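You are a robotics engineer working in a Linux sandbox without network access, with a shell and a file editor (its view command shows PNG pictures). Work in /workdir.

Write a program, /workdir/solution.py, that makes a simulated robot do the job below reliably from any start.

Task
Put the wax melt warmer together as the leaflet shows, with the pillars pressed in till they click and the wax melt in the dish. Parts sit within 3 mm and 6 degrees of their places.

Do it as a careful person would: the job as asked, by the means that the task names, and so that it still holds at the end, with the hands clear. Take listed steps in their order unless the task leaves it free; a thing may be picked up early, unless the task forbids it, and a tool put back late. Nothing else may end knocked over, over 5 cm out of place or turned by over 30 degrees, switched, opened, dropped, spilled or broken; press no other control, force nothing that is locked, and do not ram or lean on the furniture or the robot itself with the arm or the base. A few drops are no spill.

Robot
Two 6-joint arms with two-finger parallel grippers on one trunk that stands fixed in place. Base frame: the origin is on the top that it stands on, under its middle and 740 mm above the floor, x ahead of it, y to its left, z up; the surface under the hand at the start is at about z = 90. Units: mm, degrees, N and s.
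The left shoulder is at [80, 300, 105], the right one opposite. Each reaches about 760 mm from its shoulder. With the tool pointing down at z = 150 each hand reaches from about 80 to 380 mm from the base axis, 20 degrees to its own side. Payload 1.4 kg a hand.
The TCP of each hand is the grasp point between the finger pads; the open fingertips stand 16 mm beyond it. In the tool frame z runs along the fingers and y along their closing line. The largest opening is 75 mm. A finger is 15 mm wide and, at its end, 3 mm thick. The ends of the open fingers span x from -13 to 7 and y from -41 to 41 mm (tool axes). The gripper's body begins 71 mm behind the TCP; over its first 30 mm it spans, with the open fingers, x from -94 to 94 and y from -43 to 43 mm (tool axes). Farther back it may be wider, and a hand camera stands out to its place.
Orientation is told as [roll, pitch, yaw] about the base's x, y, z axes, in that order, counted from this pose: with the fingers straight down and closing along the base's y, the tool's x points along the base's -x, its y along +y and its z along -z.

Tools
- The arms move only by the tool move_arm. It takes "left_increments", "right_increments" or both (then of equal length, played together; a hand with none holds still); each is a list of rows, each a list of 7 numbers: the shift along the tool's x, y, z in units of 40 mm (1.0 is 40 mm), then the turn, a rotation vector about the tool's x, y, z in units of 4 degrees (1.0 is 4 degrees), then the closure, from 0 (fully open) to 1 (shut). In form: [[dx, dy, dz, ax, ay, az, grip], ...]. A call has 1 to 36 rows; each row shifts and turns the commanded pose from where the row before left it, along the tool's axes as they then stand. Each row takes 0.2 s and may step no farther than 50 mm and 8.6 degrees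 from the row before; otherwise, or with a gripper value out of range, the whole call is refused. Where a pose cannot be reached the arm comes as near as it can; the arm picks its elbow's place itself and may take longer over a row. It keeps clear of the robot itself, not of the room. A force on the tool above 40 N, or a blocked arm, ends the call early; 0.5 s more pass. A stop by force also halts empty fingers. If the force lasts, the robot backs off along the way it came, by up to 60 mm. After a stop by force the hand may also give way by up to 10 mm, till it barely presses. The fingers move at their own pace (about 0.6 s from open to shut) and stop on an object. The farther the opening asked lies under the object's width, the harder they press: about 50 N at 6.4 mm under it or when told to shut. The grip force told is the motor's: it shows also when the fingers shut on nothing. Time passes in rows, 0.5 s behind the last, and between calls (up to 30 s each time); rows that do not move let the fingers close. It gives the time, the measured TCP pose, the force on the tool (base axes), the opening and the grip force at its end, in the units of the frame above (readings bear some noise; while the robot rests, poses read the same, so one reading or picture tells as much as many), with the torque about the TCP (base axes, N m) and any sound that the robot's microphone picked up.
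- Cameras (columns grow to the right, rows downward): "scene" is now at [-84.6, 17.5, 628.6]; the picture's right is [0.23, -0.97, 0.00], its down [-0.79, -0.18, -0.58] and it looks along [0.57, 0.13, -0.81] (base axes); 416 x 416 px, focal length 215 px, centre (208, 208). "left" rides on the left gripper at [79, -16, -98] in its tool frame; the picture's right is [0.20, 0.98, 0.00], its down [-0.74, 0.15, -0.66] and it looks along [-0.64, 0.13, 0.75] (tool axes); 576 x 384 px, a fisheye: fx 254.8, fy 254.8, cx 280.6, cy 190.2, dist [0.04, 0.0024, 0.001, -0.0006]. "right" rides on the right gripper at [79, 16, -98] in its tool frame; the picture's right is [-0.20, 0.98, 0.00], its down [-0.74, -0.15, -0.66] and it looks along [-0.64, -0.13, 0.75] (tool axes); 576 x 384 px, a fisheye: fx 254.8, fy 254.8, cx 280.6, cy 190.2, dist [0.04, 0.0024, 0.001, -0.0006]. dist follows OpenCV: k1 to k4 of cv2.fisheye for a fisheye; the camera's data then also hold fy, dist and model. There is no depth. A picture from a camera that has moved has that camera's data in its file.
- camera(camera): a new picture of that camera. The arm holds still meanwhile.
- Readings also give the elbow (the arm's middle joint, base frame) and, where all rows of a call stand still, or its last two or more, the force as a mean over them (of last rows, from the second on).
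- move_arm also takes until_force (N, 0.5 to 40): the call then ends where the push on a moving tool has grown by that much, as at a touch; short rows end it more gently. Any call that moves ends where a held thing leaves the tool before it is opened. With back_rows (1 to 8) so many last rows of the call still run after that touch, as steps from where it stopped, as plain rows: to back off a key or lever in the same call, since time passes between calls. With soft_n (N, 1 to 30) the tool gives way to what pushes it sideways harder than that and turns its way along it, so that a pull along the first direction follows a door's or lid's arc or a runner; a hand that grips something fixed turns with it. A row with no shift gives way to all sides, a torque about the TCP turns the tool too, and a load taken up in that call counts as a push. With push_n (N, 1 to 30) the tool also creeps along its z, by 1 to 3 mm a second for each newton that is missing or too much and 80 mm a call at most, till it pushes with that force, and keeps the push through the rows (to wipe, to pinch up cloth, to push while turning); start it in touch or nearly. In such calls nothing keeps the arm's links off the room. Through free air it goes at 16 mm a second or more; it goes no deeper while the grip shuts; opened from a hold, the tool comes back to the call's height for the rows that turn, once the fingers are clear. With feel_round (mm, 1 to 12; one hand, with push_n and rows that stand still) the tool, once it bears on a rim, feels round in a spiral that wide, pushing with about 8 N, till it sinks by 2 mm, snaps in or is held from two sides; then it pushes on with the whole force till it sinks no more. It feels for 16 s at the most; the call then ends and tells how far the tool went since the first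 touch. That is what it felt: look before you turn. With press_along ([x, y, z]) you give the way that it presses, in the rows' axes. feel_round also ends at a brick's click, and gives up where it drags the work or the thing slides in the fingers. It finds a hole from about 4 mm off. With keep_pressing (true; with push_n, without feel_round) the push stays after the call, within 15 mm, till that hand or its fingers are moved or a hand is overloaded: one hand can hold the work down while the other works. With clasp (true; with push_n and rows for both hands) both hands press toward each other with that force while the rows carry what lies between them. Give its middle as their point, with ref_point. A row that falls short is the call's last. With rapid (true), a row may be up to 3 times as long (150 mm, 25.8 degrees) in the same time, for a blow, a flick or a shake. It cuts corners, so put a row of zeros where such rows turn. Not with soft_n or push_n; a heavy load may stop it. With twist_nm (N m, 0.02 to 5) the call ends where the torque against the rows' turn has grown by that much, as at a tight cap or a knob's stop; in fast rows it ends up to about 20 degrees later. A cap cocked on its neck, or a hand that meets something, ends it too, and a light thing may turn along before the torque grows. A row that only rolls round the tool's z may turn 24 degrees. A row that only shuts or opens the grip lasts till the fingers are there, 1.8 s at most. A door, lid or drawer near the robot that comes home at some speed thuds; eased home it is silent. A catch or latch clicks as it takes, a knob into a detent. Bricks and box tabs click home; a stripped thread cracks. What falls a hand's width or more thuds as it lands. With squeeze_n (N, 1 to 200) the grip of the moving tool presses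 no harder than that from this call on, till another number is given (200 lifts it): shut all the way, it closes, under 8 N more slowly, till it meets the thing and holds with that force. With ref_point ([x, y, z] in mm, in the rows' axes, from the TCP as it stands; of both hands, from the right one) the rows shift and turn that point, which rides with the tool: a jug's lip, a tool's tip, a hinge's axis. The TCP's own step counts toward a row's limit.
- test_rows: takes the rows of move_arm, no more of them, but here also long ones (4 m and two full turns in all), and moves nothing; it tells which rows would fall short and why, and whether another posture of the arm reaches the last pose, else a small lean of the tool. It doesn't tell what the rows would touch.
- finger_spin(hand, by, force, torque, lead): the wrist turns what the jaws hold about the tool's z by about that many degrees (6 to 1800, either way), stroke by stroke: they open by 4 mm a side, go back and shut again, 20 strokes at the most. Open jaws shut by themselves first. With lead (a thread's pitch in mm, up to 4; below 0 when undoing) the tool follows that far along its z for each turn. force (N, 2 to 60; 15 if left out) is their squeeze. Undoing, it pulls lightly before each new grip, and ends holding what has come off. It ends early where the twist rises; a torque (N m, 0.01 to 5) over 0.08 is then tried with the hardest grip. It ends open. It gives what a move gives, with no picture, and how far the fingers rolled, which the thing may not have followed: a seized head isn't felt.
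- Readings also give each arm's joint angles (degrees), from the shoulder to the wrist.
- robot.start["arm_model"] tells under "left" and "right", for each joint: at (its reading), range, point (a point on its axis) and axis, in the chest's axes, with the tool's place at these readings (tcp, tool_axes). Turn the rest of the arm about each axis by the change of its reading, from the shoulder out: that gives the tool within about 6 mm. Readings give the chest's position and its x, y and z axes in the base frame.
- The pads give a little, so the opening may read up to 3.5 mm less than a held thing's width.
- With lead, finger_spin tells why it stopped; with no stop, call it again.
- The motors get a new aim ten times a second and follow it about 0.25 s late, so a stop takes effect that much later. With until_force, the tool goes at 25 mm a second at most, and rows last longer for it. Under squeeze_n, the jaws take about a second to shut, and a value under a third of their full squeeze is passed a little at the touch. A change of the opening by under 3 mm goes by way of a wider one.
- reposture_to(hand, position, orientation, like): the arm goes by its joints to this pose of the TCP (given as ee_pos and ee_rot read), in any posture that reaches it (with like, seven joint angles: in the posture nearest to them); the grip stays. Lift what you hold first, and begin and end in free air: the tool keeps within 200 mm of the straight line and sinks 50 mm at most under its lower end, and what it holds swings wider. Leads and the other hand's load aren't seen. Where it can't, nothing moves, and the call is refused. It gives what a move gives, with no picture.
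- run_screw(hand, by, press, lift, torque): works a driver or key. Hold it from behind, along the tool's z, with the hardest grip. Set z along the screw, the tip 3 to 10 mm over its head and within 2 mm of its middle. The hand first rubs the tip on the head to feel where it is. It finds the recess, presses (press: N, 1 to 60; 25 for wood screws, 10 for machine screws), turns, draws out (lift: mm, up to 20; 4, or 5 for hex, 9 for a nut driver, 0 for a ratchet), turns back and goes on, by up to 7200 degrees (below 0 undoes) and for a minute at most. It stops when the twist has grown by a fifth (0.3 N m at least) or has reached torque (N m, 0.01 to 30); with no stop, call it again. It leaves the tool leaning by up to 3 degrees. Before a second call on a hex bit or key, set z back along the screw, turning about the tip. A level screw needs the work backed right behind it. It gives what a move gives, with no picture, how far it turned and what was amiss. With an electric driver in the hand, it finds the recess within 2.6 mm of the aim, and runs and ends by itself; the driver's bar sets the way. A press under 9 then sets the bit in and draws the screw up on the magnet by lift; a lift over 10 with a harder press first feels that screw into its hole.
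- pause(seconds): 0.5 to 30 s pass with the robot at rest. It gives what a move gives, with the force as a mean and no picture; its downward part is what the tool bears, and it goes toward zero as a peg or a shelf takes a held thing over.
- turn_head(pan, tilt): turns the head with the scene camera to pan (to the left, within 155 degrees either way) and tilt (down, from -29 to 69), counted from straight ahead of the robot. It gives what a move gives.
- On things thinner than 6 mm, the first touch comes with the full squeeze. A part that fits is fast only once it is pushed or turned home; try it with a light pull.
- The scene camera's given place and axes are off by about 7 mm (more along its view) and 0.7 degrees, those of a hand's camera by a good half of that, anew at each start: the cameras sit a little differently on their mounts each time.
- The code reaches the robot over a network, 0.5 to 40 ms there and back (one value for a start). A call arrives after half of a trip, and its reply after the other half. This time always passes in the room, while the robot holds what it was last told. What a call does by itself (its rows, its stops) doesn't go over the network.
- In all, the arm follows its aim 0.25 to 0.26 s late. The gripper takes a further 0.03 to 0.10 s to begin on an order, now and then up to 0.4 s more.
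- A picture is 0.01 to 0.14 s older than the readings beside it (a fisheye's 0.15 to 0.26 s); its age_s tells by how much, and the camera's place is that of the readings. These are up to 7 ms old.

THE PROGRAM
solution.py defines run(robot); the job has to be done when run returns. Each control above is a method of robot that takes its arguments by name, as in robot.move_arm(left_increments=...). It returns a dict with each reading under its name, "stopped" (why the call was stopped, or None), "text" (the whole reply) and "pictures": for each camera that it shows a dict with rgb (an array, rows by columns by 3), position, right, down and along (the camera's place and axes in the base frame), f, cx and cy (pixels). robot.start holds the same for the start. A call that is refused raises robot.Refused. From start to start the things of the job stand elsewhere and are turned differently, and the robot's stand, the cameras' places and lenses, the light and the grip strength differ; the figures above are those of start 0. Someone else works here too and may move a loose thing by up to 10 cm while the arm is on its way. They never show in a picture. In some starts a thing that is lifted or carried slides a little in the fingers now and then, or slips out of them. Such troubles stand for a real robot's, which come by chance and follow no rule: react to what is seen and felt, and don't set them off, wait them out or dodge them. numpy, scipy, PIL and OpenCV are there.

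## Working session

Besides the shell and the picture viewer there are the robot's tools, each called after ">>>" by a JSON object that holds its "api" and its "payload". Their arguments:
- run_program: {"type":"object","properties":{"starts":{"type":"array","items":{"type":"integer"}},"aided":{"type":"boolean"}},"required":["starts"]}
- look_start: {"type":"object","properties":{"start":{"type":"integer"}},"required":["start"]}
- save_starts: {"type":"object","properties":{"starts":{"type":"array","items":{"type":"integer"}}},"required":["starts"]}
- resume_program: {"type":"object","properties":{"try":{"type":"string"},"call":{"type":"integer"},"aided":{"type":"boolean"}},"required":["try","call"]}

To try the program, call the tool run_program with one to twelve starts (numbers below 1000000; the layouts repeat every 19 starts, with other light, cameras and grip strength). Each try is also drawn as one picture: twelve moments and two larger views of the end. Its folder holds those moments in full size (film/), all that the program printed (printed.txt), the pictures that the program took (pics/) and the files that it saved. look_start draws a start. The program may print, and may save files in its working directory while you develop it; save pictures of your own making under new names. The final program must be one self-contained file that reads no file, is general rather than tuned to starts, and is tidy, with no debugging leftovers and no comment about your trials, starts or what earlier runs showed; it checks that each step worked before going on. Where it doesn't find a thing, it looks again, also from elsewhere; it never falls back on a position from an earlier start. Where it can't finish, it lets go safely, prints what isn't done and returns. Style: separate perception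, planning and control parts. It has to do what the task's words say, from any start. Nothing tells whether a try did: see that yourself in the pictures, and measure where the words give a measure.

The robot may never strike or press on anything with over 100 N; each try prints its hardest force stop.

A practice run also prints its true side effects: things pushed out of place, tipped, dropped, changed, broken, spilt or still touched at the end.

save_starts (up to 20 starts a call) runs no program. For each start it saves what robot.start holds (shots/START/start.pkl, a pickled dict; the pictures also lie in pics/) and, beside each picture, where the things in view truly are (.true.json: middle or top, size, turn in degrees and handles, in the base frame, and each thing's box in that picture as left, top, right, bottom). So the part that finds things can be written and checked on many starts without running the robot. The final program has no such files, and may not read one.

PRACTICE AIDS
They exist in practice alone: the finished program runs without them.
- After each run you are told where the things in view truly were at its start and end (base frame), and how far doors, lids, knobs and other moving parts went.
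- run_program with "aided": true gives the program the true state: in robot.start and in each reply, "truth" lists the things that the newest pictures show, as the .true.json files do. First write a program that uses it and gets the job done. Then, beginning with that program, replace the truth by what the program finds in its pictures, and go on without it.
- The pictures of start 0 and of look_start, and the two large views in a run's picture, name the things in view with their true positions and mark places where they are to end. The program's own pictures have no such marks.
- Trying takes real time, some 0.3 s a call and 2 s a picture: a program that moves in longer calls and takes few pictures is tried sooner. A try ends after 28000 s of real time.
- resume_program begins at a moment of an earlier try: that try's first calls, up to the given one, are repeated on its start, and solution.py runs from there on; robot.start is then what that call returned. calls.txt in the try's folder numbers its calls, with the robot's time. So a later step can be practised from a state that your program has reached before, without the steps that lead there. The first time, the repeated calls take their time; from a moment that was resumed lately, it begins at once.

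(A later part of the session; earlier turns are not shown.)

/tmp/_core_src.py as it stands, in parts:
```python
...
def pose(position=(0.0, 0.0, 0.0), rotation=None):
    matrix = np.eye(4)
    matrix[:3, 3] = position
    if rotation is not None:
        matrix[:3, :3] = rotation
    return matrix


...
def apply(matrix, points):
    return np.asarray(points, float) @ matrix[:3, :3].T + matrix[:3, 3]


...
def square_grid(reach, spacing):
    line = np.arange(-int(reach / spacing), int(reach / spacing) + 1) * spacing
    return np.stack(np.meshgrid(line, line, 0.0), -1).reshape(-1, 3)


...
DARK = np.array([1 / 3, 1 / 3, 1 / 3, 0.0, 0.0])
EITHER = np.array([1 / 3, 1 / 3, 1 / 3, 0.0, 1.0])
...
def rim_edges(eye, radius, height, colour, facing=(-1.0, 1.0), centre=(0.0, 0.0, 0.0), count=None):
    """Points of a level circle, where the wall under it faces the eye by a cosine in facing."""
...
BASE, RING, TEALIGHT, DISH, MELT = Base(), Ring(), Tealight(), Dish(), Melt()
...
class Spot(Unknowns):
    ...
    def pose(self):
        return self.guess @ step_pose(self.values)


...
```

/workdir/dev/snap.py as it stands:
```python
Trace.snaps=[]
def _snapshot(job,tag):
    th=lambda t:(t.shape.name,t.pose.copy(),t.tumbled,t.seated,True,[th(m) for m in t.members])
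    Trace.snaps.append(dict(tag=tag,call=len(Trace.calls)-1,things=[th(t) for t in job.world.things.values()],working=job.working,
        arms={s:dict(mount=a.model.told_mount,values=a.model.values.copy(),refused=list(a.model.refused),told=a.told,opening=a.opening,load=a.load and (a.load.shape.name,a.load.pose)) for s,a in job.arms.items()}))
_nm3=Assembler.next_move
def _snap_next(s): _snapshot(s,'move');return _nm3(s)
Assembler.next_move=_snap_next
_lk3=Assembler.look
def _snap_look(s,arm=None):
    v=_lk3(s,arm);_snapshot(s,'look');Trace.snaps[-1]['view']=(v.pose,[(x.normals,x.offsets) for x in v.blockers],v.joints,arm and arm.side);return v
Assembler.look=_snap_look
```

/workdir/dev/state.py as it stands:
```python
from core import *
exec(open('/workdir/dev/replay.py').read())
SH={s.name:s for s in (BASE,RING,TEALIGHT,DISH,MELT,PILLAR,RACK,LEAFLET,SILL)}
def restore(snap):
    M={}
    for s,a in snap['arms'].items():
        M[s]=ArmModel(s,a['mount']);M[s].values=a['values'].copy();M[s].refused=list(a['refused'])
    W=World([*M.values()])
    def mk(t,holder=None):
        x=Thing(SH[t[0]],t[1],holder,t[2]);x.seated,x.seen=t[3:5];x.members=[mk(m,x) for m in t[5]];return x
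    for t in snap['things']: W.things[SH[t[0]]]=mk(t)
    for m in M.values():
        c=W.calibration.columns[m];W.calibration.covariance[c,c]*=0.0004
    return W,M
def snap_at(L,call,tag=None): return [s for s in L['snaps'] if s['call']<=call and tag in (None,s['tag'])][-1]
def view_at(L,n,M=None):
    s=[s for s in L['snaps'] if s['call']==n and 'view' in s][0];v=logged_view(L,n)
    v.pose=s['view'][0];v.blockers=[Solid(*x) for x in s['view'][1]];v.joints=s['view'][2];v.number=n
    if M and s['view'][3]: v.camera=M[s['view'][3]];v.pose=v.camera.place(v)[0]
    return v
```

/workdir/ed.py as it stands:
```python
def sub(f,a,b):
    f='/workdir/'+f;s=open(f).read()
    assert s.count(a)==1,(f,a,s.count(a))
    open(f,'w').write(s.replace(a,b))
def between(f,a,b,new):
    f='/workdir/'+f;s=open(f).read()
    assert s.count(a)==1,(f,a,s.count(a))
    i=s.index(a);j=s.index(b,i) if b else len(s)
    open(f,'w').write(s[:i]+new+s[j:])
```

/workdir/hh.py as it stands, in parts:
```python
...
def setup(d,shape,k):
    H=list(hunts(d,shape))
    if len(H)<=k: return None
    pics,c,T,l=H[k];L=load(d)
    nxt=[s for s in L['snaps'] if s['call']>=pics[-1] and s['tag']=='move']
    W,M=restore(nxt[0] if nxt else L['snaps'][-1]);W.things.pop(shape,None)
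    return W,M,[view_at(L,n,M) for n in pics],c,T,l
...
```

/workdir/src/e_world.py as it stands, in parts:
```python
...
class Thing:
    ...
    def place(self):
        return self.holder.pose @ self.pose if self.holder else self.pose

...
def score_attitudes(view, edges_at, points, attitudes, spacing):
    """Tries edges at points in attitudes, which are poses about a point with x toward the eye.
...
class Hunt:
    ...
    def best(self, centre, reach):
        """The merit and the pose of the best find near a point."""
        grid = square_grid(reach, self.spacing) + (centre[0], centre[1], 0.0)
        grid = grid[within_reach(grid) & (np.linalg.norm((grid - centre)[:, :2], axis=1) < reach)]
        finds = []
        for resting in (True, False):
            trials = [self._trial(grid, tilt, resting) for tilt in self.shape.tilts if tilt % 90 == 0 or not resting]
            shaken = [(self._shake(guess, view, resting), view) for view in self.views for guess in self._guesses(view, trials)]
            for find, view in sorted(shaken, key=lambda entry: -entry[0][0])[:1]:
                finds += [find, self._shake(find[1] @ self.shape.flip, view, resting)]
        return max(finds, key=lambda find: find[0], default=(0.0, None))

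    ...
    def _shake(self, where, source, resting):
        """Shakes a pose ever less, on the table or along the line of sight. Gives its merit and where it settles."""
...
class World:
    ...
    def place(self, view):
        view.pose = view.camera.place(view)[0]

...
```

```bash
cd /workdir; export OMP_NUM_THREADS=1; grep -n -B14 -A6 "TROUBLE the right" runs/026_start262/dev.txt | cut -c1-220; grep -E "HUNT|TROUBLE|^== |member|move \(" runs/026_start266/dev.txt | cut -c1-200; grep -c "== take" runs/026*/dev.txt; grep -h "member wax" runs/026*/dev.txt
```

```text
285-    move ('right', array([132., 194.,   0.]), array([254.,  -4.,  98.]))
286-#178 move_arm left n=36 t=245.4  [146.5, 475.9, 192.8] F [-0.1, 0.9, 1.4] w 39.8 0.0  
287-#179 move_arm left n=6 t=247.1  [73.0, 495.5, 189.2] F [0.0, 0.6, 0.5] w 39.8 0.1  
288-== take right melt dish melt dish
289-#180 move_arm right n=1 t=248.0  [246.5, -379.1, 185.4] F [-0.5, -0.7, 0.0] w 75.3 0.0  
290-#181 move_arm right n=36 t=256.0  [102.2, -56.4, 208.7] F [-0.5, -1.6, -2.0] w 75.3 0.1  
291-#182 move_arm right n=13 t=259.1  [138.5, 195.4, 80.4] F [0.4, 0.3, 0.7] w 75.3 0.1  
292-#184 picture right
293-    sight #184 melt dish ok  sh 0.76 n 78 sur 1.2 [131.47 195.11   0.06] yaw -143.6 tilt 0.1
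294-    how [127.  25.   0.   0.]
295-#185 move_arm right n=4 t=261.7  [126.9, 208.1, 55.6] F [0.9, 0.1, 1.8] w 75.3 0.1  
296-#187 picture right
297-    sight #187 melt dish ok  sh 0.78 n 80 sur 1.2 [131.65 194.5    0.38] yaw -143.6 tilt 0.1
298-#188 move_arm right n=2 t=263.8  [126.9, 208.1, 55.5] F [0.7, 0.5, 0.9] w 75.3 0.1  {'right hand out of reach, approached as far as the arm can': "row 1 (row 1: the arm would meet the robot's body; short by 6.0 mm an
299:!! TROUBLE the right arm does not get there
300-== survey
301-#189 move_arm left n=1 t=264.7  [72.7, 495.8, 188.8] F [0.4, 0.3, -1.6] w 75.3 0.0  
302-#190 move_arm right n=5 t=266.2  [127.2, 208.3, 77.5] F [-0.2, -1.9, -1.1] w 75.3 0.1  
303-#191 move_arm right n=15 t=270.2  [129.6, 205.4, 175.6] F [-1.4, -7.6, -2.5] w 75.3 0.1  
304-#192 move_arm right n=36 t=278.4  [254.9, -250.6, 169.5] F [-1.6, -0.1, -2.3] w 75.3 0.0  
305-#193 move_arm right n=5 t=279.9  [261.1, -294.4, 187.2] F [-1.1, 1.0, -1.9] w 75.3 0.0  
== survey
== fit_part tealight
    move ('left', array([429., 370.,  -0.]), array([144., 174.,  17.]))
== take left tealight tealight
== put left tealight
    member tealight ok  sh 1.00 n 37 sur 1.4 [ 0.31  0.74  0.38  0.02  0.29 -0.  ]
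== fit_part brass pillar
    move ('left', array([473., 201.,  11.]), array([174., 143.,  11.]))
== take left brass pillar brass pillar
== put left brass pillar
    member brass pillar ok  sh 0.94 n 63 sur 0.8 [-0.1   0.38 -0.26  0.08  0.06  0.  ]
== fit_part brass pillar
    move ('left', array([480., 244.,  11.]), array([102., 162.,  11.]))
== take left brass pillar brass pillar
== put left brass pillar
!! TROUBLE the brass pillar slipped out of the fingers
== survey
== hunt brass pillar  
    HUNT brass pillar reach 200.0 at [376. 257.   0.]: 0.73 mid [370.7 241.4   8. ] axis [-0.99 -0.12 -0.  ]
== fit_part brass pillar
    move ('left', array([419., 247.,   8.]), array([155., 217.,  11.]))
== take left brass pillar brass pillar
    HUNT brass pillar reach 120.0 at [372. 244.   8.]: 0.41 mid [371.7 243.9   7.5] axis [-0.99 -0.12  0.  ]
== put left brass pillar
    member brass pillar ok  sh 0.65 n 43 sur 1.2 [ 1.02 -0.56 -0.07  0.12  0.1  -0.  ]
== fit_part brass pillar
    move ('left', array([491., 290.,  11.]), array([101., 162.,  11.]))
== take left brass pillar brass pillar
== put left brass pillar
    member brass pillar ok  sh 0.92 n 46 sur 1.9 [-0.67  1.67  0.08 -0.24  0.    0.  ]
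== fit_part dish ring
    move ('left', array([284.,  43.,  -0.]), array([144., 174., 100.]))
== take left dish ring dish ring
== put left dish ring
    member dish ring ok  sh 0.88 n 109 sur 0.3 [ 0.02  0.03 -0.04 -0.05 -0.1  -0.  ]
== fit_part melt dish
    move ('right', array([498., -42.,  -0.]), array([143., 173.,  97.]))
== take right melt dish melt dish
== put right melt dish
!! TROUBLE the melt dish slipped out of the fingers
== survey
== hunt melt dish  
    HUNT melt dish reach 200.0 at [414. -90.   0.]: 0.25 mid [467.4 -29.4  29.4] axis [ 1.   -0.06  0.  ]
    HUNT melt dish reach 700.0 at [414. -90.   0.]: 0.25 mid [467.2 -29.8  29.7] axis [ 1.   -0.06  0.  ]
== fit_part melt dish
!! TROUBLE the melt dish is not to be found
== survey
== hunt melt dish  
    HUNT melt dish reach 200.0 at [414. -90.   0.]: 0.31 mid [504.1  20.2  41.3] axis [-0.4  -0.41 -0.82]
    HUNT melt dish reach 700.0 at [414. -90.   0.]: 0.28 mid [467.3 -31.6  28.7] axis [0.62 0.78 0.  ]
== fit_part melt dish
    move ('right', array([510.,  27.,  54.]), array([207., -61.,  29.]))
== take right melt dish melt dish
    HUNT melt dish reach 120.0 at [504.  20.  41.]: 0.55 mid [465.3 -33.1  16.4] axis [0. 0. 1.]
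== lay_down right melt dish
    HUNT melt dish reach 120.0 at [220. -70.  29.]: 0.60 mid [175.2 -30.6  16.2] axis [0. 0. 1.]
== fit_part melt dish
    move ('right', array([175., -30.,  -0.]), array([143., 174.,  98.]))
== take right melt dish melt dish
== put right melt dish
    member melt dish ok  sh 0.95 n 74 sur 1.2 [ 0.26  0.07  0.37  0.25 -0.14  0.  ]
== fit_part wax melt
    move ('left', array([329., 188.,  -0.]), array([143., 174., 114.]))
== take left wax melt wax melt
== put left wax melt
    member wax melt ok  sh 0.93 n 37 sur 2.1 [-0.79  1.17  0.61 -0.01 -0.11 -0.  ]
== withdraw
runs/026_start246/dev.txt:7
runs/026_start251/dev.txt:7
runs/026_start260/dev.txt:7
runs/026_start262/dev.txt:8
runs/026_start263/dev.txt:8
runs/026_start264/dev.txt:8
runs/026_start265/dev.txt:7
runs/026_start266/dev.txt:10
runs/026_start267/dev.txt:7
runs/026_start268/dev.txt:7
runs/026_start269/dev.txt:7
runs/026_start270/dev.txt:8
    member wax melt ok  sh 0.88 n 35 sur 1.1 [ 0.1  -0.1   0.43 -0.02 -0.07 -0.  ]
    member wax melt ok  sh 0.90 n 36 sur 1.4 [-0.06 -0.92  0.35  0.2  -0.15 -0.  ]
    member wax melt ok  sh 0.85 n 34 sur 1.0 [-0.23  0.02  0.29 -0.19 -0.15 -0.  ]
    member wax melt ok  sh 0.97 n 39 sur 1.4 [-0.71 -0.23  0.23  0.37 -0.16 -0.  ]
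    member wax melt ok  sh 1.00 n 40 sur 1.0 [-0.11  0.37  0.25 -0.25  0.01 -0.  ]
    member wax melt ok  sh 0.93 n 37 sur 1.3 [-0.59 -0.55  0.35  0.08 -0.13 -0.  ]
    member wax melt ok  sh 0.90 n 37 sur 1.8 [ 0.21 -0.58  0.67 -0.06 -0.01 -0.  ]
    member wax melt ok  sh 0.93 n 37 sur 2.1 [-0.79  1.17  0.61 -0.01 -0.11 -0.  ]
    member wax melt ok  sh 0.90 n 36 sur 1.5 [ 0.6  -0.04  0.54  0.01 -0.02 -0.  ]
    member wax melt ok  sh 0.85 n 34 sur 1.4 [-0.21  0.34  0.52  0.06 -0.03 -0.  ]
    member wax melt ok  sh 0.95 n 38 sur 1.2 [-0.46  0.04  0.25 -0.32  0.19 -0.  ]
    member wax melt ok  sh 0.93 n 37 sur 1.4 [ 0.32 -0.2   0.54  0.01 -0.02 -0.  ]
```

```bash
cd /workdir; export OMP_NUM_THREADS=1; grep -n -A75 "TROUBLE the melt dish slipped" runs/026_start266/dev.txt | grep -vE "move_arm|sight" | cut -c1-200; cat hh.py; cat sv.py
```

```text
476:!! TROUBLE the melt dish slipped out of the fingers
477-== survey
483-#272 picture scene
485-#275 picture left
487-#278 picture left
489-#281 picture left
491-#284 picture left
493-#287 picture scene
495-#290 picture right
497-#293 picture right
524-== hunt melt dish  
526-#296 picture left
528-#299 picture left
534-#303 picture right
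536-#306 picture right
540-#309 picture right
545-#312 picture right
550-      guessR #278 mid [438.1  -3.3  15.8] axis [-0.  0. -1.] -> 0.16 mid [445.5 -25.6  15.2] axis [-0.  0. -1.]
551-      guessR #290 mid [428.5 -41.9  15.8] axis [-0. -0. -1.] -> 0.17 mid [446.2 -34.4  14.9] axis [-0. -0. -1.]
"""hh.py run_glob shape [k] : replays the k-th hunt for a shape"""
import sys,re,time;sys.path.insert(0,'dev')
from state import *
def hunts(d,shape):
    lines=open(d+'/dev.txt').read().split('\n');pics=[];T=None;loss=None
    for i,l in enumerate(lines):
        if l.startswith('== survey'): pics=[]
        m=re.match(r'#(\d+) picture (left|right)',l)
        if m: pics.append(int(m[1]))
        if 'TRUTH' in l and shape.name in l: T=eval(l.split('TRUTH')[1])
        m=re.match(r'\s+HUNT (.*) reach 200.0 at \[(.*?)\]',l)
        if m and m[1]==shape.name: yield list(pics),np.array(m[2].split(),float),T,l
def q(sh,T): return f"mid {apply(T,sh.middle).round(1)} axis {T[:3,2]}"
def setup(d,shape,k):
    H=list(hunts(d,shape))
    if len(H)<=k: return None
    pics,c,T,l=H[k];L=load(d)
    nxt=[s for s in L['snaps'] if s['call']>=pics[-1] and s['tag']=='move']
    W,M=restore(nxt[0] if nxt else L['snaps'][-1]);W.things.pop(shape,None)
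    return W,M,[view_at(L,n,M) for n in pics],c,T,l
if __name__=='__main__':
    shape=globals()[sys.argv[2]];k=int(sys.argv[3]) if len(sys.argv)>3 else 0
    old=Hunt._shake;finds=[]
    def sh(s,w,v,rest):
        r=old(s,w,v,rest);finds.append((r[0],rest,r[1]));return r
    Hunt._shake=sh
    for d in sorted(glob.glob('runs/'+sys.argv[1])):
        S=setup(d,shape,k)
        if not S: continue
        W,M,views,c,T,l=S;finds.clear();t=time.time();W.hunt(views,shape,c,1.0)
        print(d,'T',T and (T['centre'],T['yaw'],T['tilt']),'was',l.split(': ')[1],f'{time.time()-t:.0f}s');seen=[]
        for m,rest,w in sorted(finds,key=lambda f:-f[0]):
            if all(np.linalg.norm(apply(w,shape.middle)-apply(o,shape.middle))>10 or w[:3,2]@o[:3,2]<0.9 for o in seen) and len(seen)<4:
                seen.append(w);print(f"     {m:.2f} {'R' if rest else ' '}",q(shape,w))
"""usage: sv.py run_dir n1,n2,.. [cx cy w h k] [plain]  -> v/sv.png"""
import sys,pickle,cv2,numpy as np,glob
d=sys.argv[1]
if not d.startswith('runs'): d=sorted(glob.glob(f'runs/*_start{d}'))[-1]
L=pickle.load(open(d+'/log.pkl','rb'))
ns=[int(x) for x in sys.argv[2].split(',')]
plain='plain' in sys.argv
a=[x for x in sys.argv[3:] if x!='plain']
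cx,cy,w,h,k=(map(float,a[:5]) if len(a)>=5 else (288,192,576,384,1))
ims=[]
for n in ns:
    pics=L['calls'][n][2]['pictures'];p=list(pics.values())[0]
    im=cv2.imdecode(p['rgb'],1)[...,::-1].copy()
    x0,y0=int(max(cx-w/2,0)),int(max(cy-h/2,0))
    im=cv2.resize(im[y0:y0+int(h),x0:x0+int(w)],None,fx=k,fy=k,interpolation=cv2.INTER_CUBIC)
    if not plain:
        last={}
        for f in L['fits']:
            if f[0]==n: last[f[1]]=f
        for _,name,ok,px,m in last.values():
            for q,mm in zip(px,m):
                c=tuple((((q-(x0,y0))+.5)*k-.5).round().astype(int))
                cv2.circle(im,c,1 if k>=2 else 0,((0,255,0) if ok else (255,255,0)) if mm else (0,0,255),-1)
    cv2.putText(im,str(n),(3,14),0,.5,(0,0,255),1);ims.append(im)
H=max(i.shape[0] for i in ims);W=max(i.shape[1] for i in ims)
cols=max(1,min(len(ims),1400//W));rows=-(-len(ims)//cols)
out=np.zeros((rows*H,cols*W,3),np.uint8)
for i,im in enumerate(ims): out[i//cols*H:i//cols*H+im.shape[0],i%cols*W:i%cols*W+im.shape[1]]=im
cv2.imwrite('v/sv.png',out);print(out.shape)
```

```bash
cd /workdir; awk '/TROUBLE the melt dish slipped/{f=1} f' runs/026_start266/dev.txt | grep -E "picture|guess|HUNT|==" | head -90 | cut -c1-200
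```

```text
== survey
#272 picture scene
#275 picture left
#278 picture left
#281 picture left
#284 picture left
#287 picture scene
#290 picture right
#293 picture right
== hunt melt dish  
#296 picture left
#299 picture left
#303 picture right
#306 picture right
#309 picture right
#312 picture right
      guessR #278 mid [438.1  -3.3  15.8] axis [-0.  0. -1.] -> 0.16 mid [445.5 -25.6  15.2] axis [-0.  0. -1.]
      guessR #290 mid [428.5 -41.9  15.8] axis [-0. -0. -1.] -> 0.17 mid [446.2 -34.4  14.9] axis [-0. -0. -1.]
      guessR #290 mid [457.5 -37.1  29.4] axis [0.95 0.31 0.  ] -> 0.25 mid [467.4 -29.4  29.4] axis [ 1.   -0.06  0.  ]
      guessR #293 mid [452.6 -46.8  29.4] axis [0.99 0.17 0.  ] -> 0.20 mid [464.9 -34.7  29. ] axis [0.85 0.52 0.  ]
      guessR #296 mid [443.  -17.8  15.8] axis [-0.  0. -1.] -> 0.17 mid [444.2 -27.6  14.6] axis [-0.  0. -1.]
      guessR #296 mid [467.1 -32.3  29.4] axis [ 0.89 -0.46  0.  ] -> 0.24 mid [467.6 -29.4  29.6] axis [ 1.   -0.08  0.  ]
      guessR #303 mid [467.1 -32.3  29.4] axis [ 1.   -0.08  0.  ] -> 0.23 mid [467.2 -28.5  29.5] axis [ 1.   -0.05  0.  ]
      guessR #303 mid [438.1 -32.3  15.8] axis [-0. -0. -1.] -> 0.17 mid [445.5 -33.8  14.4] axis [ 0.  0. -1.]
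      guessR #309 mid [462.3 -27.4  29.4] axis [0.15 0.99 0.  ] -> 0.20 mid [463.7 -33.4  29.1] axis [ 0.75  0.66 -0.  ]
      guessR #309 mid [452.6 -56.4  15.8] axis [-0. -0. -1.] -> 0.17 mid [446. -33.  15.] axis [-0. -0. -1.]
    HUNT melt dish reach 200.0 at [414. -90.   0.]: 0.25 mid [467.4 -29.4  29.4] axis [ 1.   -0.06  0.  ]
      guessR #275 mid [ 51.5 460.7  29.4] axis [0.61 0.79 0.  ] -> 0.24 mid [ 54.9 459.1  29.4] axis [0.67 0.74 0.  ]
      guessR #275 mid [ 27.3 484.9  29.4] axis [0.6 0.8 0. ] -> 0.23 mid [ 33.4 479.8  29.4] axis [0.65 0.76 0.  ]
      guessR #278 mid [438.1  -3.3  15.8] axis [-0.  0. -1.] -> 0.16 mid [445.5 -25.6  15.2] axis [-0.  0. -1.]
      guessR #284 mid [  66.  -201.4   29.4] axis [-0.48 -0.88  0.  ] -> 0.15 mid [  64.1 -202.4   29.5] axis [ 0. -1.  0.]
      guessR #290 mid [428.5 -41.9  15.8] axis [-0. -0. -1.] -> 0.17 mid [446.2 -34.4  14.9] axis [-0. -0. -1.]
      guessR #290 mid [457.5 -37.1  29.4] axis [0.95 0.31 0.  ] -> 0.25 mid [467.4 -29.4  29.4] axis [ 1.   -0.06  0.  ]
      guessR #293 mid [452.6 -41.9  29.4] axis [0.89 0.46 0.  ] -> 0.25 mid [467.2 -29.8  29.7] axis [ 1.   -0.06  0.  ]
      guessR #296 mid [467.1 -32.3  29.4] axis [ 0.89 -0.46  0.  ] -> 0.24 mid [467.6 -29.4  29.6] axis [ 1.   -0.08  0.  ]
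      guessR #296 mid [438.1 -22.6  15.8] axis [-0.  0. -1.] -> 0.17 mid [445.6 -34.   14.4] axis [-0.  0. -1.]
      guessR #303 mid [467.1 -32.3  29.4] axis [ 1.   -0.08  0.  ] -> 0.23 mid [467.2 -28.5  29.5] axis [ 1.   -0.05  0.  ]
      guessR #303 mid [438.1 -32.3  15.8] axis [-0. -0. -1.] -> 0.17 mid [445.5 -33.8  14.4] axis [ 0.  0. -1.]
      guessR #306 mid [476.8 -37.1  29.4] axis [-0.63  0.78  0.  ] -> 0.16 mid [478.7 -34.8  29.7] axis [-0.97  0.25  0.  ]
      guessR #309 mid [467.1 -32.3  29.4] axis [0.46 0.89 0.  ] -> 0.21 mid [464.1 -33.8  29.1] axis [0.78 0.63 0.  ]
      guess  #281 mid [428.5 233.6  25. ] axis [ 0.57 -0.3   0.77] -> 0.22 mid [424.9 234.6  24.1] axis [ 0.56 -0.14  0.81]
      guess  #309 mid [525.1  30.6  26.7] axis [-0.39 -0.17 -0.91] -> 0.16 mid [526.8  31.9  27.7] axis [-0.41 -0.39 -0.83]
      guess  #312 mid [467.1 209.4  33.4] axis [-0.86  0.11 -0.5 ] -> 0.17 mid [464.1 210.9  34.3] axis [-0.44  0.1  -0.89]
    HUNT melt dish reach 700.0 at [414. -90.   0.]: 0.25 mid [467.2 -29.8  29.7] axis [ 1.   -0.06  0.  ]
== fit_part melt dish
== survey
#317 picture scene
#320 picture left
#323 picture left
#326 picture left
#329 picture left
#332 picture scene
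#335 picture right
#338 picture right
== hunt melt dish  
#341 picture left
#344 picture left
#348 picture right
#351 picture right
#354 picture right
#357 picture right
      guessR #323 mid [443.   -3.3  15.8] axis [-0.  0. -1.] -> 0.15 mid [441.3 -28.1  14.9] axis [-0.  0. -1.]
      guessR #323 mid [481.6 -46.8  15.8] axis [-0.  0. -1.] -> 0.20 mid [493.2 -20.5  16.5] axis [-0.  0. -1.]
      guessR #326 mid [438.1  -8.1  15.8] axis [-0.  0. -1.] -> 0.16 mid [441.4 -29.6  15.3] axis [-0.  0. -1.]
      guessR #326 mid [481.6 -46.8  15.8] axis [-0.  0. -1.] -> 0.20 mid [492.1 -22.1  16.5] axis [-0.  0. -1.]
      guessR #329 mid [433.3 -12.9  15.8] axis [-0.  0. -1.] -> 0.16 mid [443.1 -30.1  14.7] axis [-0.  0. -1.]
      guessR #329 mid [457.5 -32.3  29.4] axis [ 0.84 -0.54  0.  ] -> 0.22 mid [465.8 -28.1  28.8] axis [0.99 0.14 0.  ]
      guessR #335 mid [462.3 -32.3  29.4] axis [0.78 0.62 0.  ] -> 0.26 mid [469.  -34.4  28.7] axis [ 0.75  0.66 -0.  ]
      guessR #335 mid [433.3 -41.9  15.8] axis [-0. -0. -1.] -> 0.17 mid [440.6 -33.1  14. ] axis [-0. -0. -1.]
      guessR #338 mid [457.5 -37.1  29.4] axis [0.55 0.84 0.  ] -> 0.25 mid [468.8 -34.1  28.7] axis [0.74 0.68 0.  ]
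      guessR #338 mid [438.1 -61.3  15.8] axis [-0. -0. -1.] -> 0.17 mid [440.3 -36.9  15.1] axis [-0. -0. -1.]
      guessR #341 mid [438.1 -27.4  15.8] axis [-0. -0. -1.] -> 0.17 mid [441.5 -33.1  13.8] axis [-0. -0. -1.]
      guessR #341 mid [496.1 -27.4  15.8] axis [-0. -0. -1.] -> 0.21 mid [493.9 -19.7  17. ] axis [ 0. -0. -1.]
      guessR #348 mid [462.3 -32.3  29.4] axis [0.88 0.48 0.  ] -> 0.26 mid [469.3 -34.   27.8] axis [ 0.74  0.67 -0.  ]
      guessR #351 mid [462.3 -27.4  29.4] axis [0.45 0.89 0.  ] -> 0.25 mid [468.5 -33.7  29.1] axis [0.73 0.68 0.  ]
      guessR #351 mid [447.8 -51.6  15.8] axis [-0. -0. -1.] -> 0.16 mid [442.2 -34.   14.6] axis [-0. -0. -1.]
      guessR #354 mid [467.1 -32.3  29.4] axis [0.61 0.8  0.  ] -> 0.26 mid [468.8 -33.5  28.6] axis [0.73 0.69 0.  ]
      guessR #354 mid [447.8 -51.6  15.8] axis [-0. -0. -1.] -> 0.17 mid [442.6 -29.9  15. ] axis [-0. -0. -1.]
      guessR #348 mid [469.3 -34.   27.8] axis [-0.74 -0.67  0.  ] -> 0.17 mid [472.6 -19.1  28.3] axis [-0.52 -0.86  0.  ]
      guess  #335 mid [496.1  45.1  25. ] axis [0.51 0.39 0.77] -> 0.16 mid [502.8  49.4  23.6] axis [0.47 0.47 0.74]
      guess  #341 mid [491.3  54.7  25. ] axis [0.43 0.48 0.77] -> 0.16 mid [492.1  53.   30.1] axis [0.38 0.41 0.83]
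      guess  #348 mid [525.1  30.6  26.7] axis [-0.37 -0.2  -0.91] -> 0.31 mid [504.1  20.2  41.3] axis [-0.4  -0.41 -0.82]
      guess  #348 mid [486.5  69.2  26.7] axis [-0.32 -0.27 -0.91] -> 0.24 mid [471.8  52.5  41.1] axis [-0.38 -0.47 -0.8 ]
      guess  #354 mid [501.   49.9  26.7] axis [-0.19 -0.38 -0.91] -> 0.29 mid [494.2  35.1  38.9] axis [-0.38 -0.42 -0.82]
      guess  #348 mid [504.1  20.2  41.3] axis [0.4  0.41 0.82] -> 0.20 mid [526.1  34.4  23.3] axis [0.41 0.45 0.79]
    HUNT melt dish reach 200.0 at [414. -90.   0.]: 0.31 mid [504.1  20.2  41.3] axis [-0.4  -0.41 -0.82]
      guessR #323 mid [443.   -3.3  15.8] axis [-0.  0. -1.] -> 0.15 mid [441.3 -28.1  14.9] axis [-0.  0. -1.]
      guessR #326 mid [438.1  -8.1  15.8] axis [-0.  0. -1.] -> 0.16 mid [441.4 -29.6  15.3] axis [-0.  0. -1.]
      guessR #326 mid [481.6 -46.8  15.8] axis [-0.  0. -1.] -> 0.20 mid [492.1 -22.1  16.5] axis [-0.  0. -1.]
      guessR #329 mid [433.3 -17.8  15.8] axis [-0.  0. -1.] -> 0.16 mid [442.2 -30.2  14.9] axis [-0.  0. -1.]
```

```bash
cd /workdir; rm -f v/sv.png; python3 sv.py runs/026_start266 293,296,303,306,309,348 plain; awk '/== take right melt dish/{c++} c==2' runs/026_start266/dev.txt | grep -vE "guess" | head -70 | cut -c1-190
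```

```text
(1152, 1152, 3)
== take right melt dish melt dish
#360 move_arm right n=1 t=650.5  [231.4, -378.6, 186.3] F [-0.7, 0.0, -0.8] w 71.0 0.1  
#361 move_arm right n=32 t=657.7  [476.8, -11.9, 69.8] F [1.8, 2.1, 1.0] w 71.0 0.1  
#363 picture right
    sight #363 melt dish BAD sh 0.37 n 38 sur 0.3 
    HUNT melt dish reach 120.0 at [504.  20.  41.]: 0.55 mid [465.3 -33.1  16.4] axis [0. 0. 1.]
    sight #363 melt dish ok  sh 0.86 n 88 sur 0.5 mid [465.8 -32.8  16.1] axis [0. 0. 1.]
#364 move_arm right n=1 t=662.1  [477.1, -12.1, 69.4] F [0.5, -0.3, 1.1] w 71.0 0.1  
#365 move_arm right n=4 t=663.5  [446.9, -54.9, 69.2] F [1.9, 1.6, -0.9] w 71.0 0.0  
#367 picture right
    sight #367 melt dish ok  sh 0.98 n 103 sur 1.1 mid [465.5 -33.   16.4] axis [-0.  0.  1.]
    how [33. 35.  0.  0.]
#368 move_arm right n=4 t=666.6 {'until_force': 20.0} [460.5, -44.5, 44.8] F [-2.6, -2.1, -0.4] w 71.0 0.0  
#370 picture right
    sight #370 melt dish ok  sh 0.83 n 87 sur 1.6 mid [465.  -31.5  15.9] axis [0. 0. 1.]
#371 move_arm right n=2 t=669.0 {'until_force': 20.0} [467.5, -38.3, 32.4] F [-1.4, -3.0, 0.4] w 71.0 0.0  
#373 picture right
    sight #373 melt dish ok  sh 0.79 n 82 sur 1.7 mid [464.1 -31.1  16.2] axis [0. 0. 1.]
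#374 move_arm right n=2 t=672.0 {'squeeze_n': 22.0} [467.9, -38.2, 32.7] F [1.2, 0.7, 2.4] w 57.4 20.2  
#375 move_arm right n=3 t=673.2  [467.6, -38.3, 45.9] F [0.1, 0.3, -2.0] w 57.4 19.0  
#377 picture right
    held melt dish  ok  sh 0.73 n 76 sur 2.6 [ 0.91 -0.34 -0.77  0.39 -0.59 -0.18]
== lay_down right melt dish
#378 move_arm right n=33 t=682.2  [240.6, -79.7, 62.9] F [2.3, 0.1, -1.9] w 57.4 19.7  
#380 picture right
    held melt dish  ok  sh 0.71 n 73 sur 2.4 [ 0.86 -0.45 -0.07 -0.12  0.47  0.2 ]
#381 move_arm right n=1 t=684.9  [237.8, -79.4, 62.5] F [0.0, 0.0, -1.6] w 57.4 19.5  
#382 move_arm right n=10 t=687.4 {'until_force': 11.0} [238.2, -78.7, 37.4] F [-1.8, -0.5, 2.0] w 57.4 19.5  
#383 move_arm right n=1 t=688.1  [238.4, -78.6, 37.8] F [0.1, 0.6, -0.5] w 57.4 19.1  
#384 move_arm right n=1 t=689.1  [237.8, -78.7, 37.8] F [1.4, 0.9, -1.2] w 67.4 0.0  
#385 move_arm right n=5 t=690.6  [251.7, -87.7, 74.3] F [-3.5, 0.2, 0.0] w 67.4 0.1  
#387 picture right
    sight #387 melt dish BAD sh 0.33 n 34 sur 0.7 
    HUNT melt dish reach 120.0 at [220. -70.  29.]: 0.60 mid [175.2 -30.6  16.2] axis [0. 0. 1.]
    sight #387 melt dish ok  sh 1.00 n 100 sur 1.0 mid [175.  -30.1  15.9] axis [0. 0. 1.]
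== fit_part melt dish
    move ('right', array([175., -30.,  -0.]), array([143., 174.,  98.]))
```

View /workdir/v/sv.png

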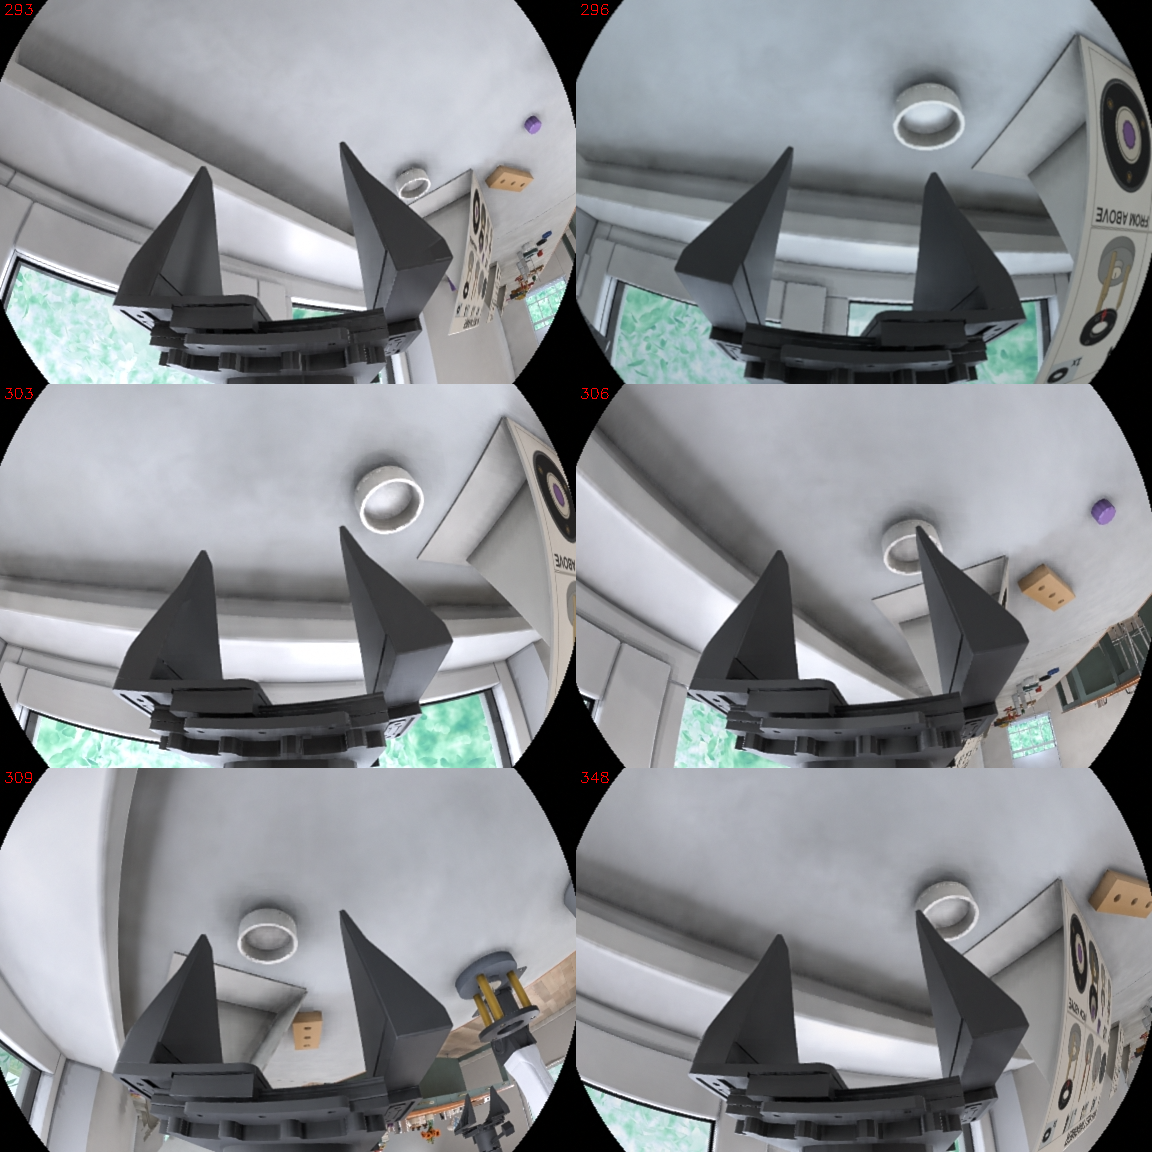

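```bash
cd /workdir; export OMP_NUM_THREADS=1; cat > /tmp/e.py <<'E'
exec(open('/workdir/ed.py').read())
sub('src/e_world.py',"""                finds += [find, self._shake(find[1] @ self.shape.flip, view, resting)]
""","""                standing = pose(apply(find[1], self.shape.middle) * (1.0, 1.0, 0.0))
                others = [find[1] @ self.shape.flip] + [standing, standing @ self.shape.flip] * resting
                finds += [find] + [self._shake(other, view, resting) for other in others]
""")
E
python3 /tmp/e.py; python3 hh.py '026_start266' DISH 0 & python3 hh.py '026_start266' DISH 1; wait; grep -l "HUNT melt dish reach 200" runs/02*/dev.txt
```

```text
runs/026_start266 T None was 0.25 mid [467.4 -29.4  29.4] axis [ 1.   -0.06  0.  ] 35s
     0.56 R mid [464.2 -31.2  16.2] axis [0. 0. 1.]
     0.29 R mid [468.4 -28.4  17.1] axis [ 0. -0. -1.]
     0.26 R mid [468.7 -29.4  29.1] axis [ 0.99 -0.12  0.  ]
     0.19 R mid [465.3 -34.1  29.2] axis [ 0.66  0.75 -0.  ]
runs/026_start266 T None was 0.31 mid [504.1  20.2  41.3] axis [-0.4  -0.41 -0.82] 36s
     0.44 R mid [464.5 -31.6  15.5] axis [0. 0. 1.]
     0.29   mid [495.1  34.9  38.7] axis [-0.38 -0.41 -0.83]
     0.27 R mid [468.8 -34.   28.3] axis [0.71 0.7  0.  ]
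     0.26 R mid [468.9 -28.5  16.4] axis [ 0. -0. -1.]
runs/022_start222/dev.txt
runs/022_start223/dev.txt
runs/022_start224/dev.txt
runs/022_start225/dev.txt
runs/022_start227/dev.txt
runs/022_start228/dev.txt
runs/022_start229/dev.txt
runs/023_start230/dev.txt
runs/023_start231/dev.txt
runs/023_start232/dev.txt
runs/023_start233/dev.txt
runs/023_start234/dev.txt
runs/023_start235/dev.txt
runs/023_start236/dev.txt
runs/023_start237/dev.txt
runs/023_start238/dev.txt
runs/023_start239/dev.txt
runs/024_start242/dev.txt
runs/024_start247/dev.txt
runs/026_start266/dev.txt
```

```bash
cd /workdir; export OMP_NUM_THREADS=1; cat > t44.py <<'E'
import sys;sys.path.insert(0,'dev')
from hh import *
for d,k in (('runs/026_start266',0),('runs/026_start266',1)):
    W,M,views,c,T,l=setup(d,DISH,k);mid=square_grid(8,4.8)+(465,-31,16)
    for v in views:
        W.place(v);dist=np.linalg.norm(v.pose[:3,3]-mid[0])
        if dist>480: continue
        att=[pose(-DISH.middle)]
        print(v.number,int(dist),*[f'{score_attitudes(v,e,mid,att,4.8)[0].max():.2f}' for e in (DISH.outline,DISH.close_up,lambda eye:np.vstack([rim_edges(eye,25.5,32,DARK,(-1,0.15)),rim_edges(eye,29.4,32,-DARK,(0.1,1)),rim_edges(eye,29.4,10.6,EITHER,(0.1,1))]),lambda eye:np.vstack([rim_edges(eye,23.5,32,DARK),rim_edges(eye,31,32,-DARK)]))])
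E
python3 t44.py
```

```text
290 469 0.29 0.31 0.38 0.45
293 459 0.54 0.43 0.56 0.70
296 222 0.36 0.47 0.72 0.61
303 237 0.51 0.54 0.71 0.64
306 260 0.20 0.25 0.42 0.29
309 255 0.26 0.40 0.56 0.62
312 427 0.00 0.00 0.00 0.00
323 455 0.46 0.44 0.56 0.65
326 434 0.45 0.46 0.57 0.68
335 403 0.33 0.43 0.57 0.60
338 431 0.62 0.53 0.61 0.71
341 243 0.32 0.45 0.65 0.56
348 251 0.19 0.35 0.47 0.29
351 261 0.25 0.49 0.59 0.49
354 258 0.24 0.39 0.55 0.56
357 366 0.00 0.00 0.00 0.00
```

```bash
cd /workdir && ls && wc -l src/*.py && cat build.sh
```

```text
build.sh
dev
dr.py
ed.py
geo.py
hh.py
lay.py
lg.py
lp.py
mont.py
old
pics
resnap.py
rp.py
runs
shots
show.py
solution.py
src
st.py
start0
sv.py
t1.py
t10.py
t11.py
t12.py
t13.py
t14.py
t15.py
t16.py
t17.py
t18.py
t19.py
t2.py
t20.py
t21.py
t22.py
t23.py
t24.py
t25.py
t26.py
t27.py
t28.py
t29.py
t3.py
t30.py
t31.py
t32.py
t33.py
t34.py
t35.py
t36.py
t37.py
t38.py
t39.py
t4.py
t40.py
t41.py
t42.py
t43.py
t44.py
t5.py
t6.py
t7.py
t8.py
t9.py
v
   282 src/a_geometry.py
   299 src/b_vision.py
   259 src/c_shapes.py
   162 src/d_calibration.py
   474 src/e_world.py
   419 src/f_planning.py
   124 src/g_control.py
   401 src/h_job.py
  2420 total
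#!/bin/sh
# build.sh [final | drop "PILLAR,RING" stop salt]
cd /workdir
if [ "$1" = final ]; then cat src/*.py > solution.py
else cat src/*.py dev/trace.py dev/snap.py > solution.py; fi
if [ "$1" = drop ]; then printf '\nDROP_SHAPES=[%s];STOP=%s;SALT=%s\n' "$2" "${3:-1}" "${4:-0}" >> solution.py; cat dev/inject.py >> solution.py; fi
python3 -c "import ast;ast.parse(open('solution.py').read())" && wc -l solution.py
```

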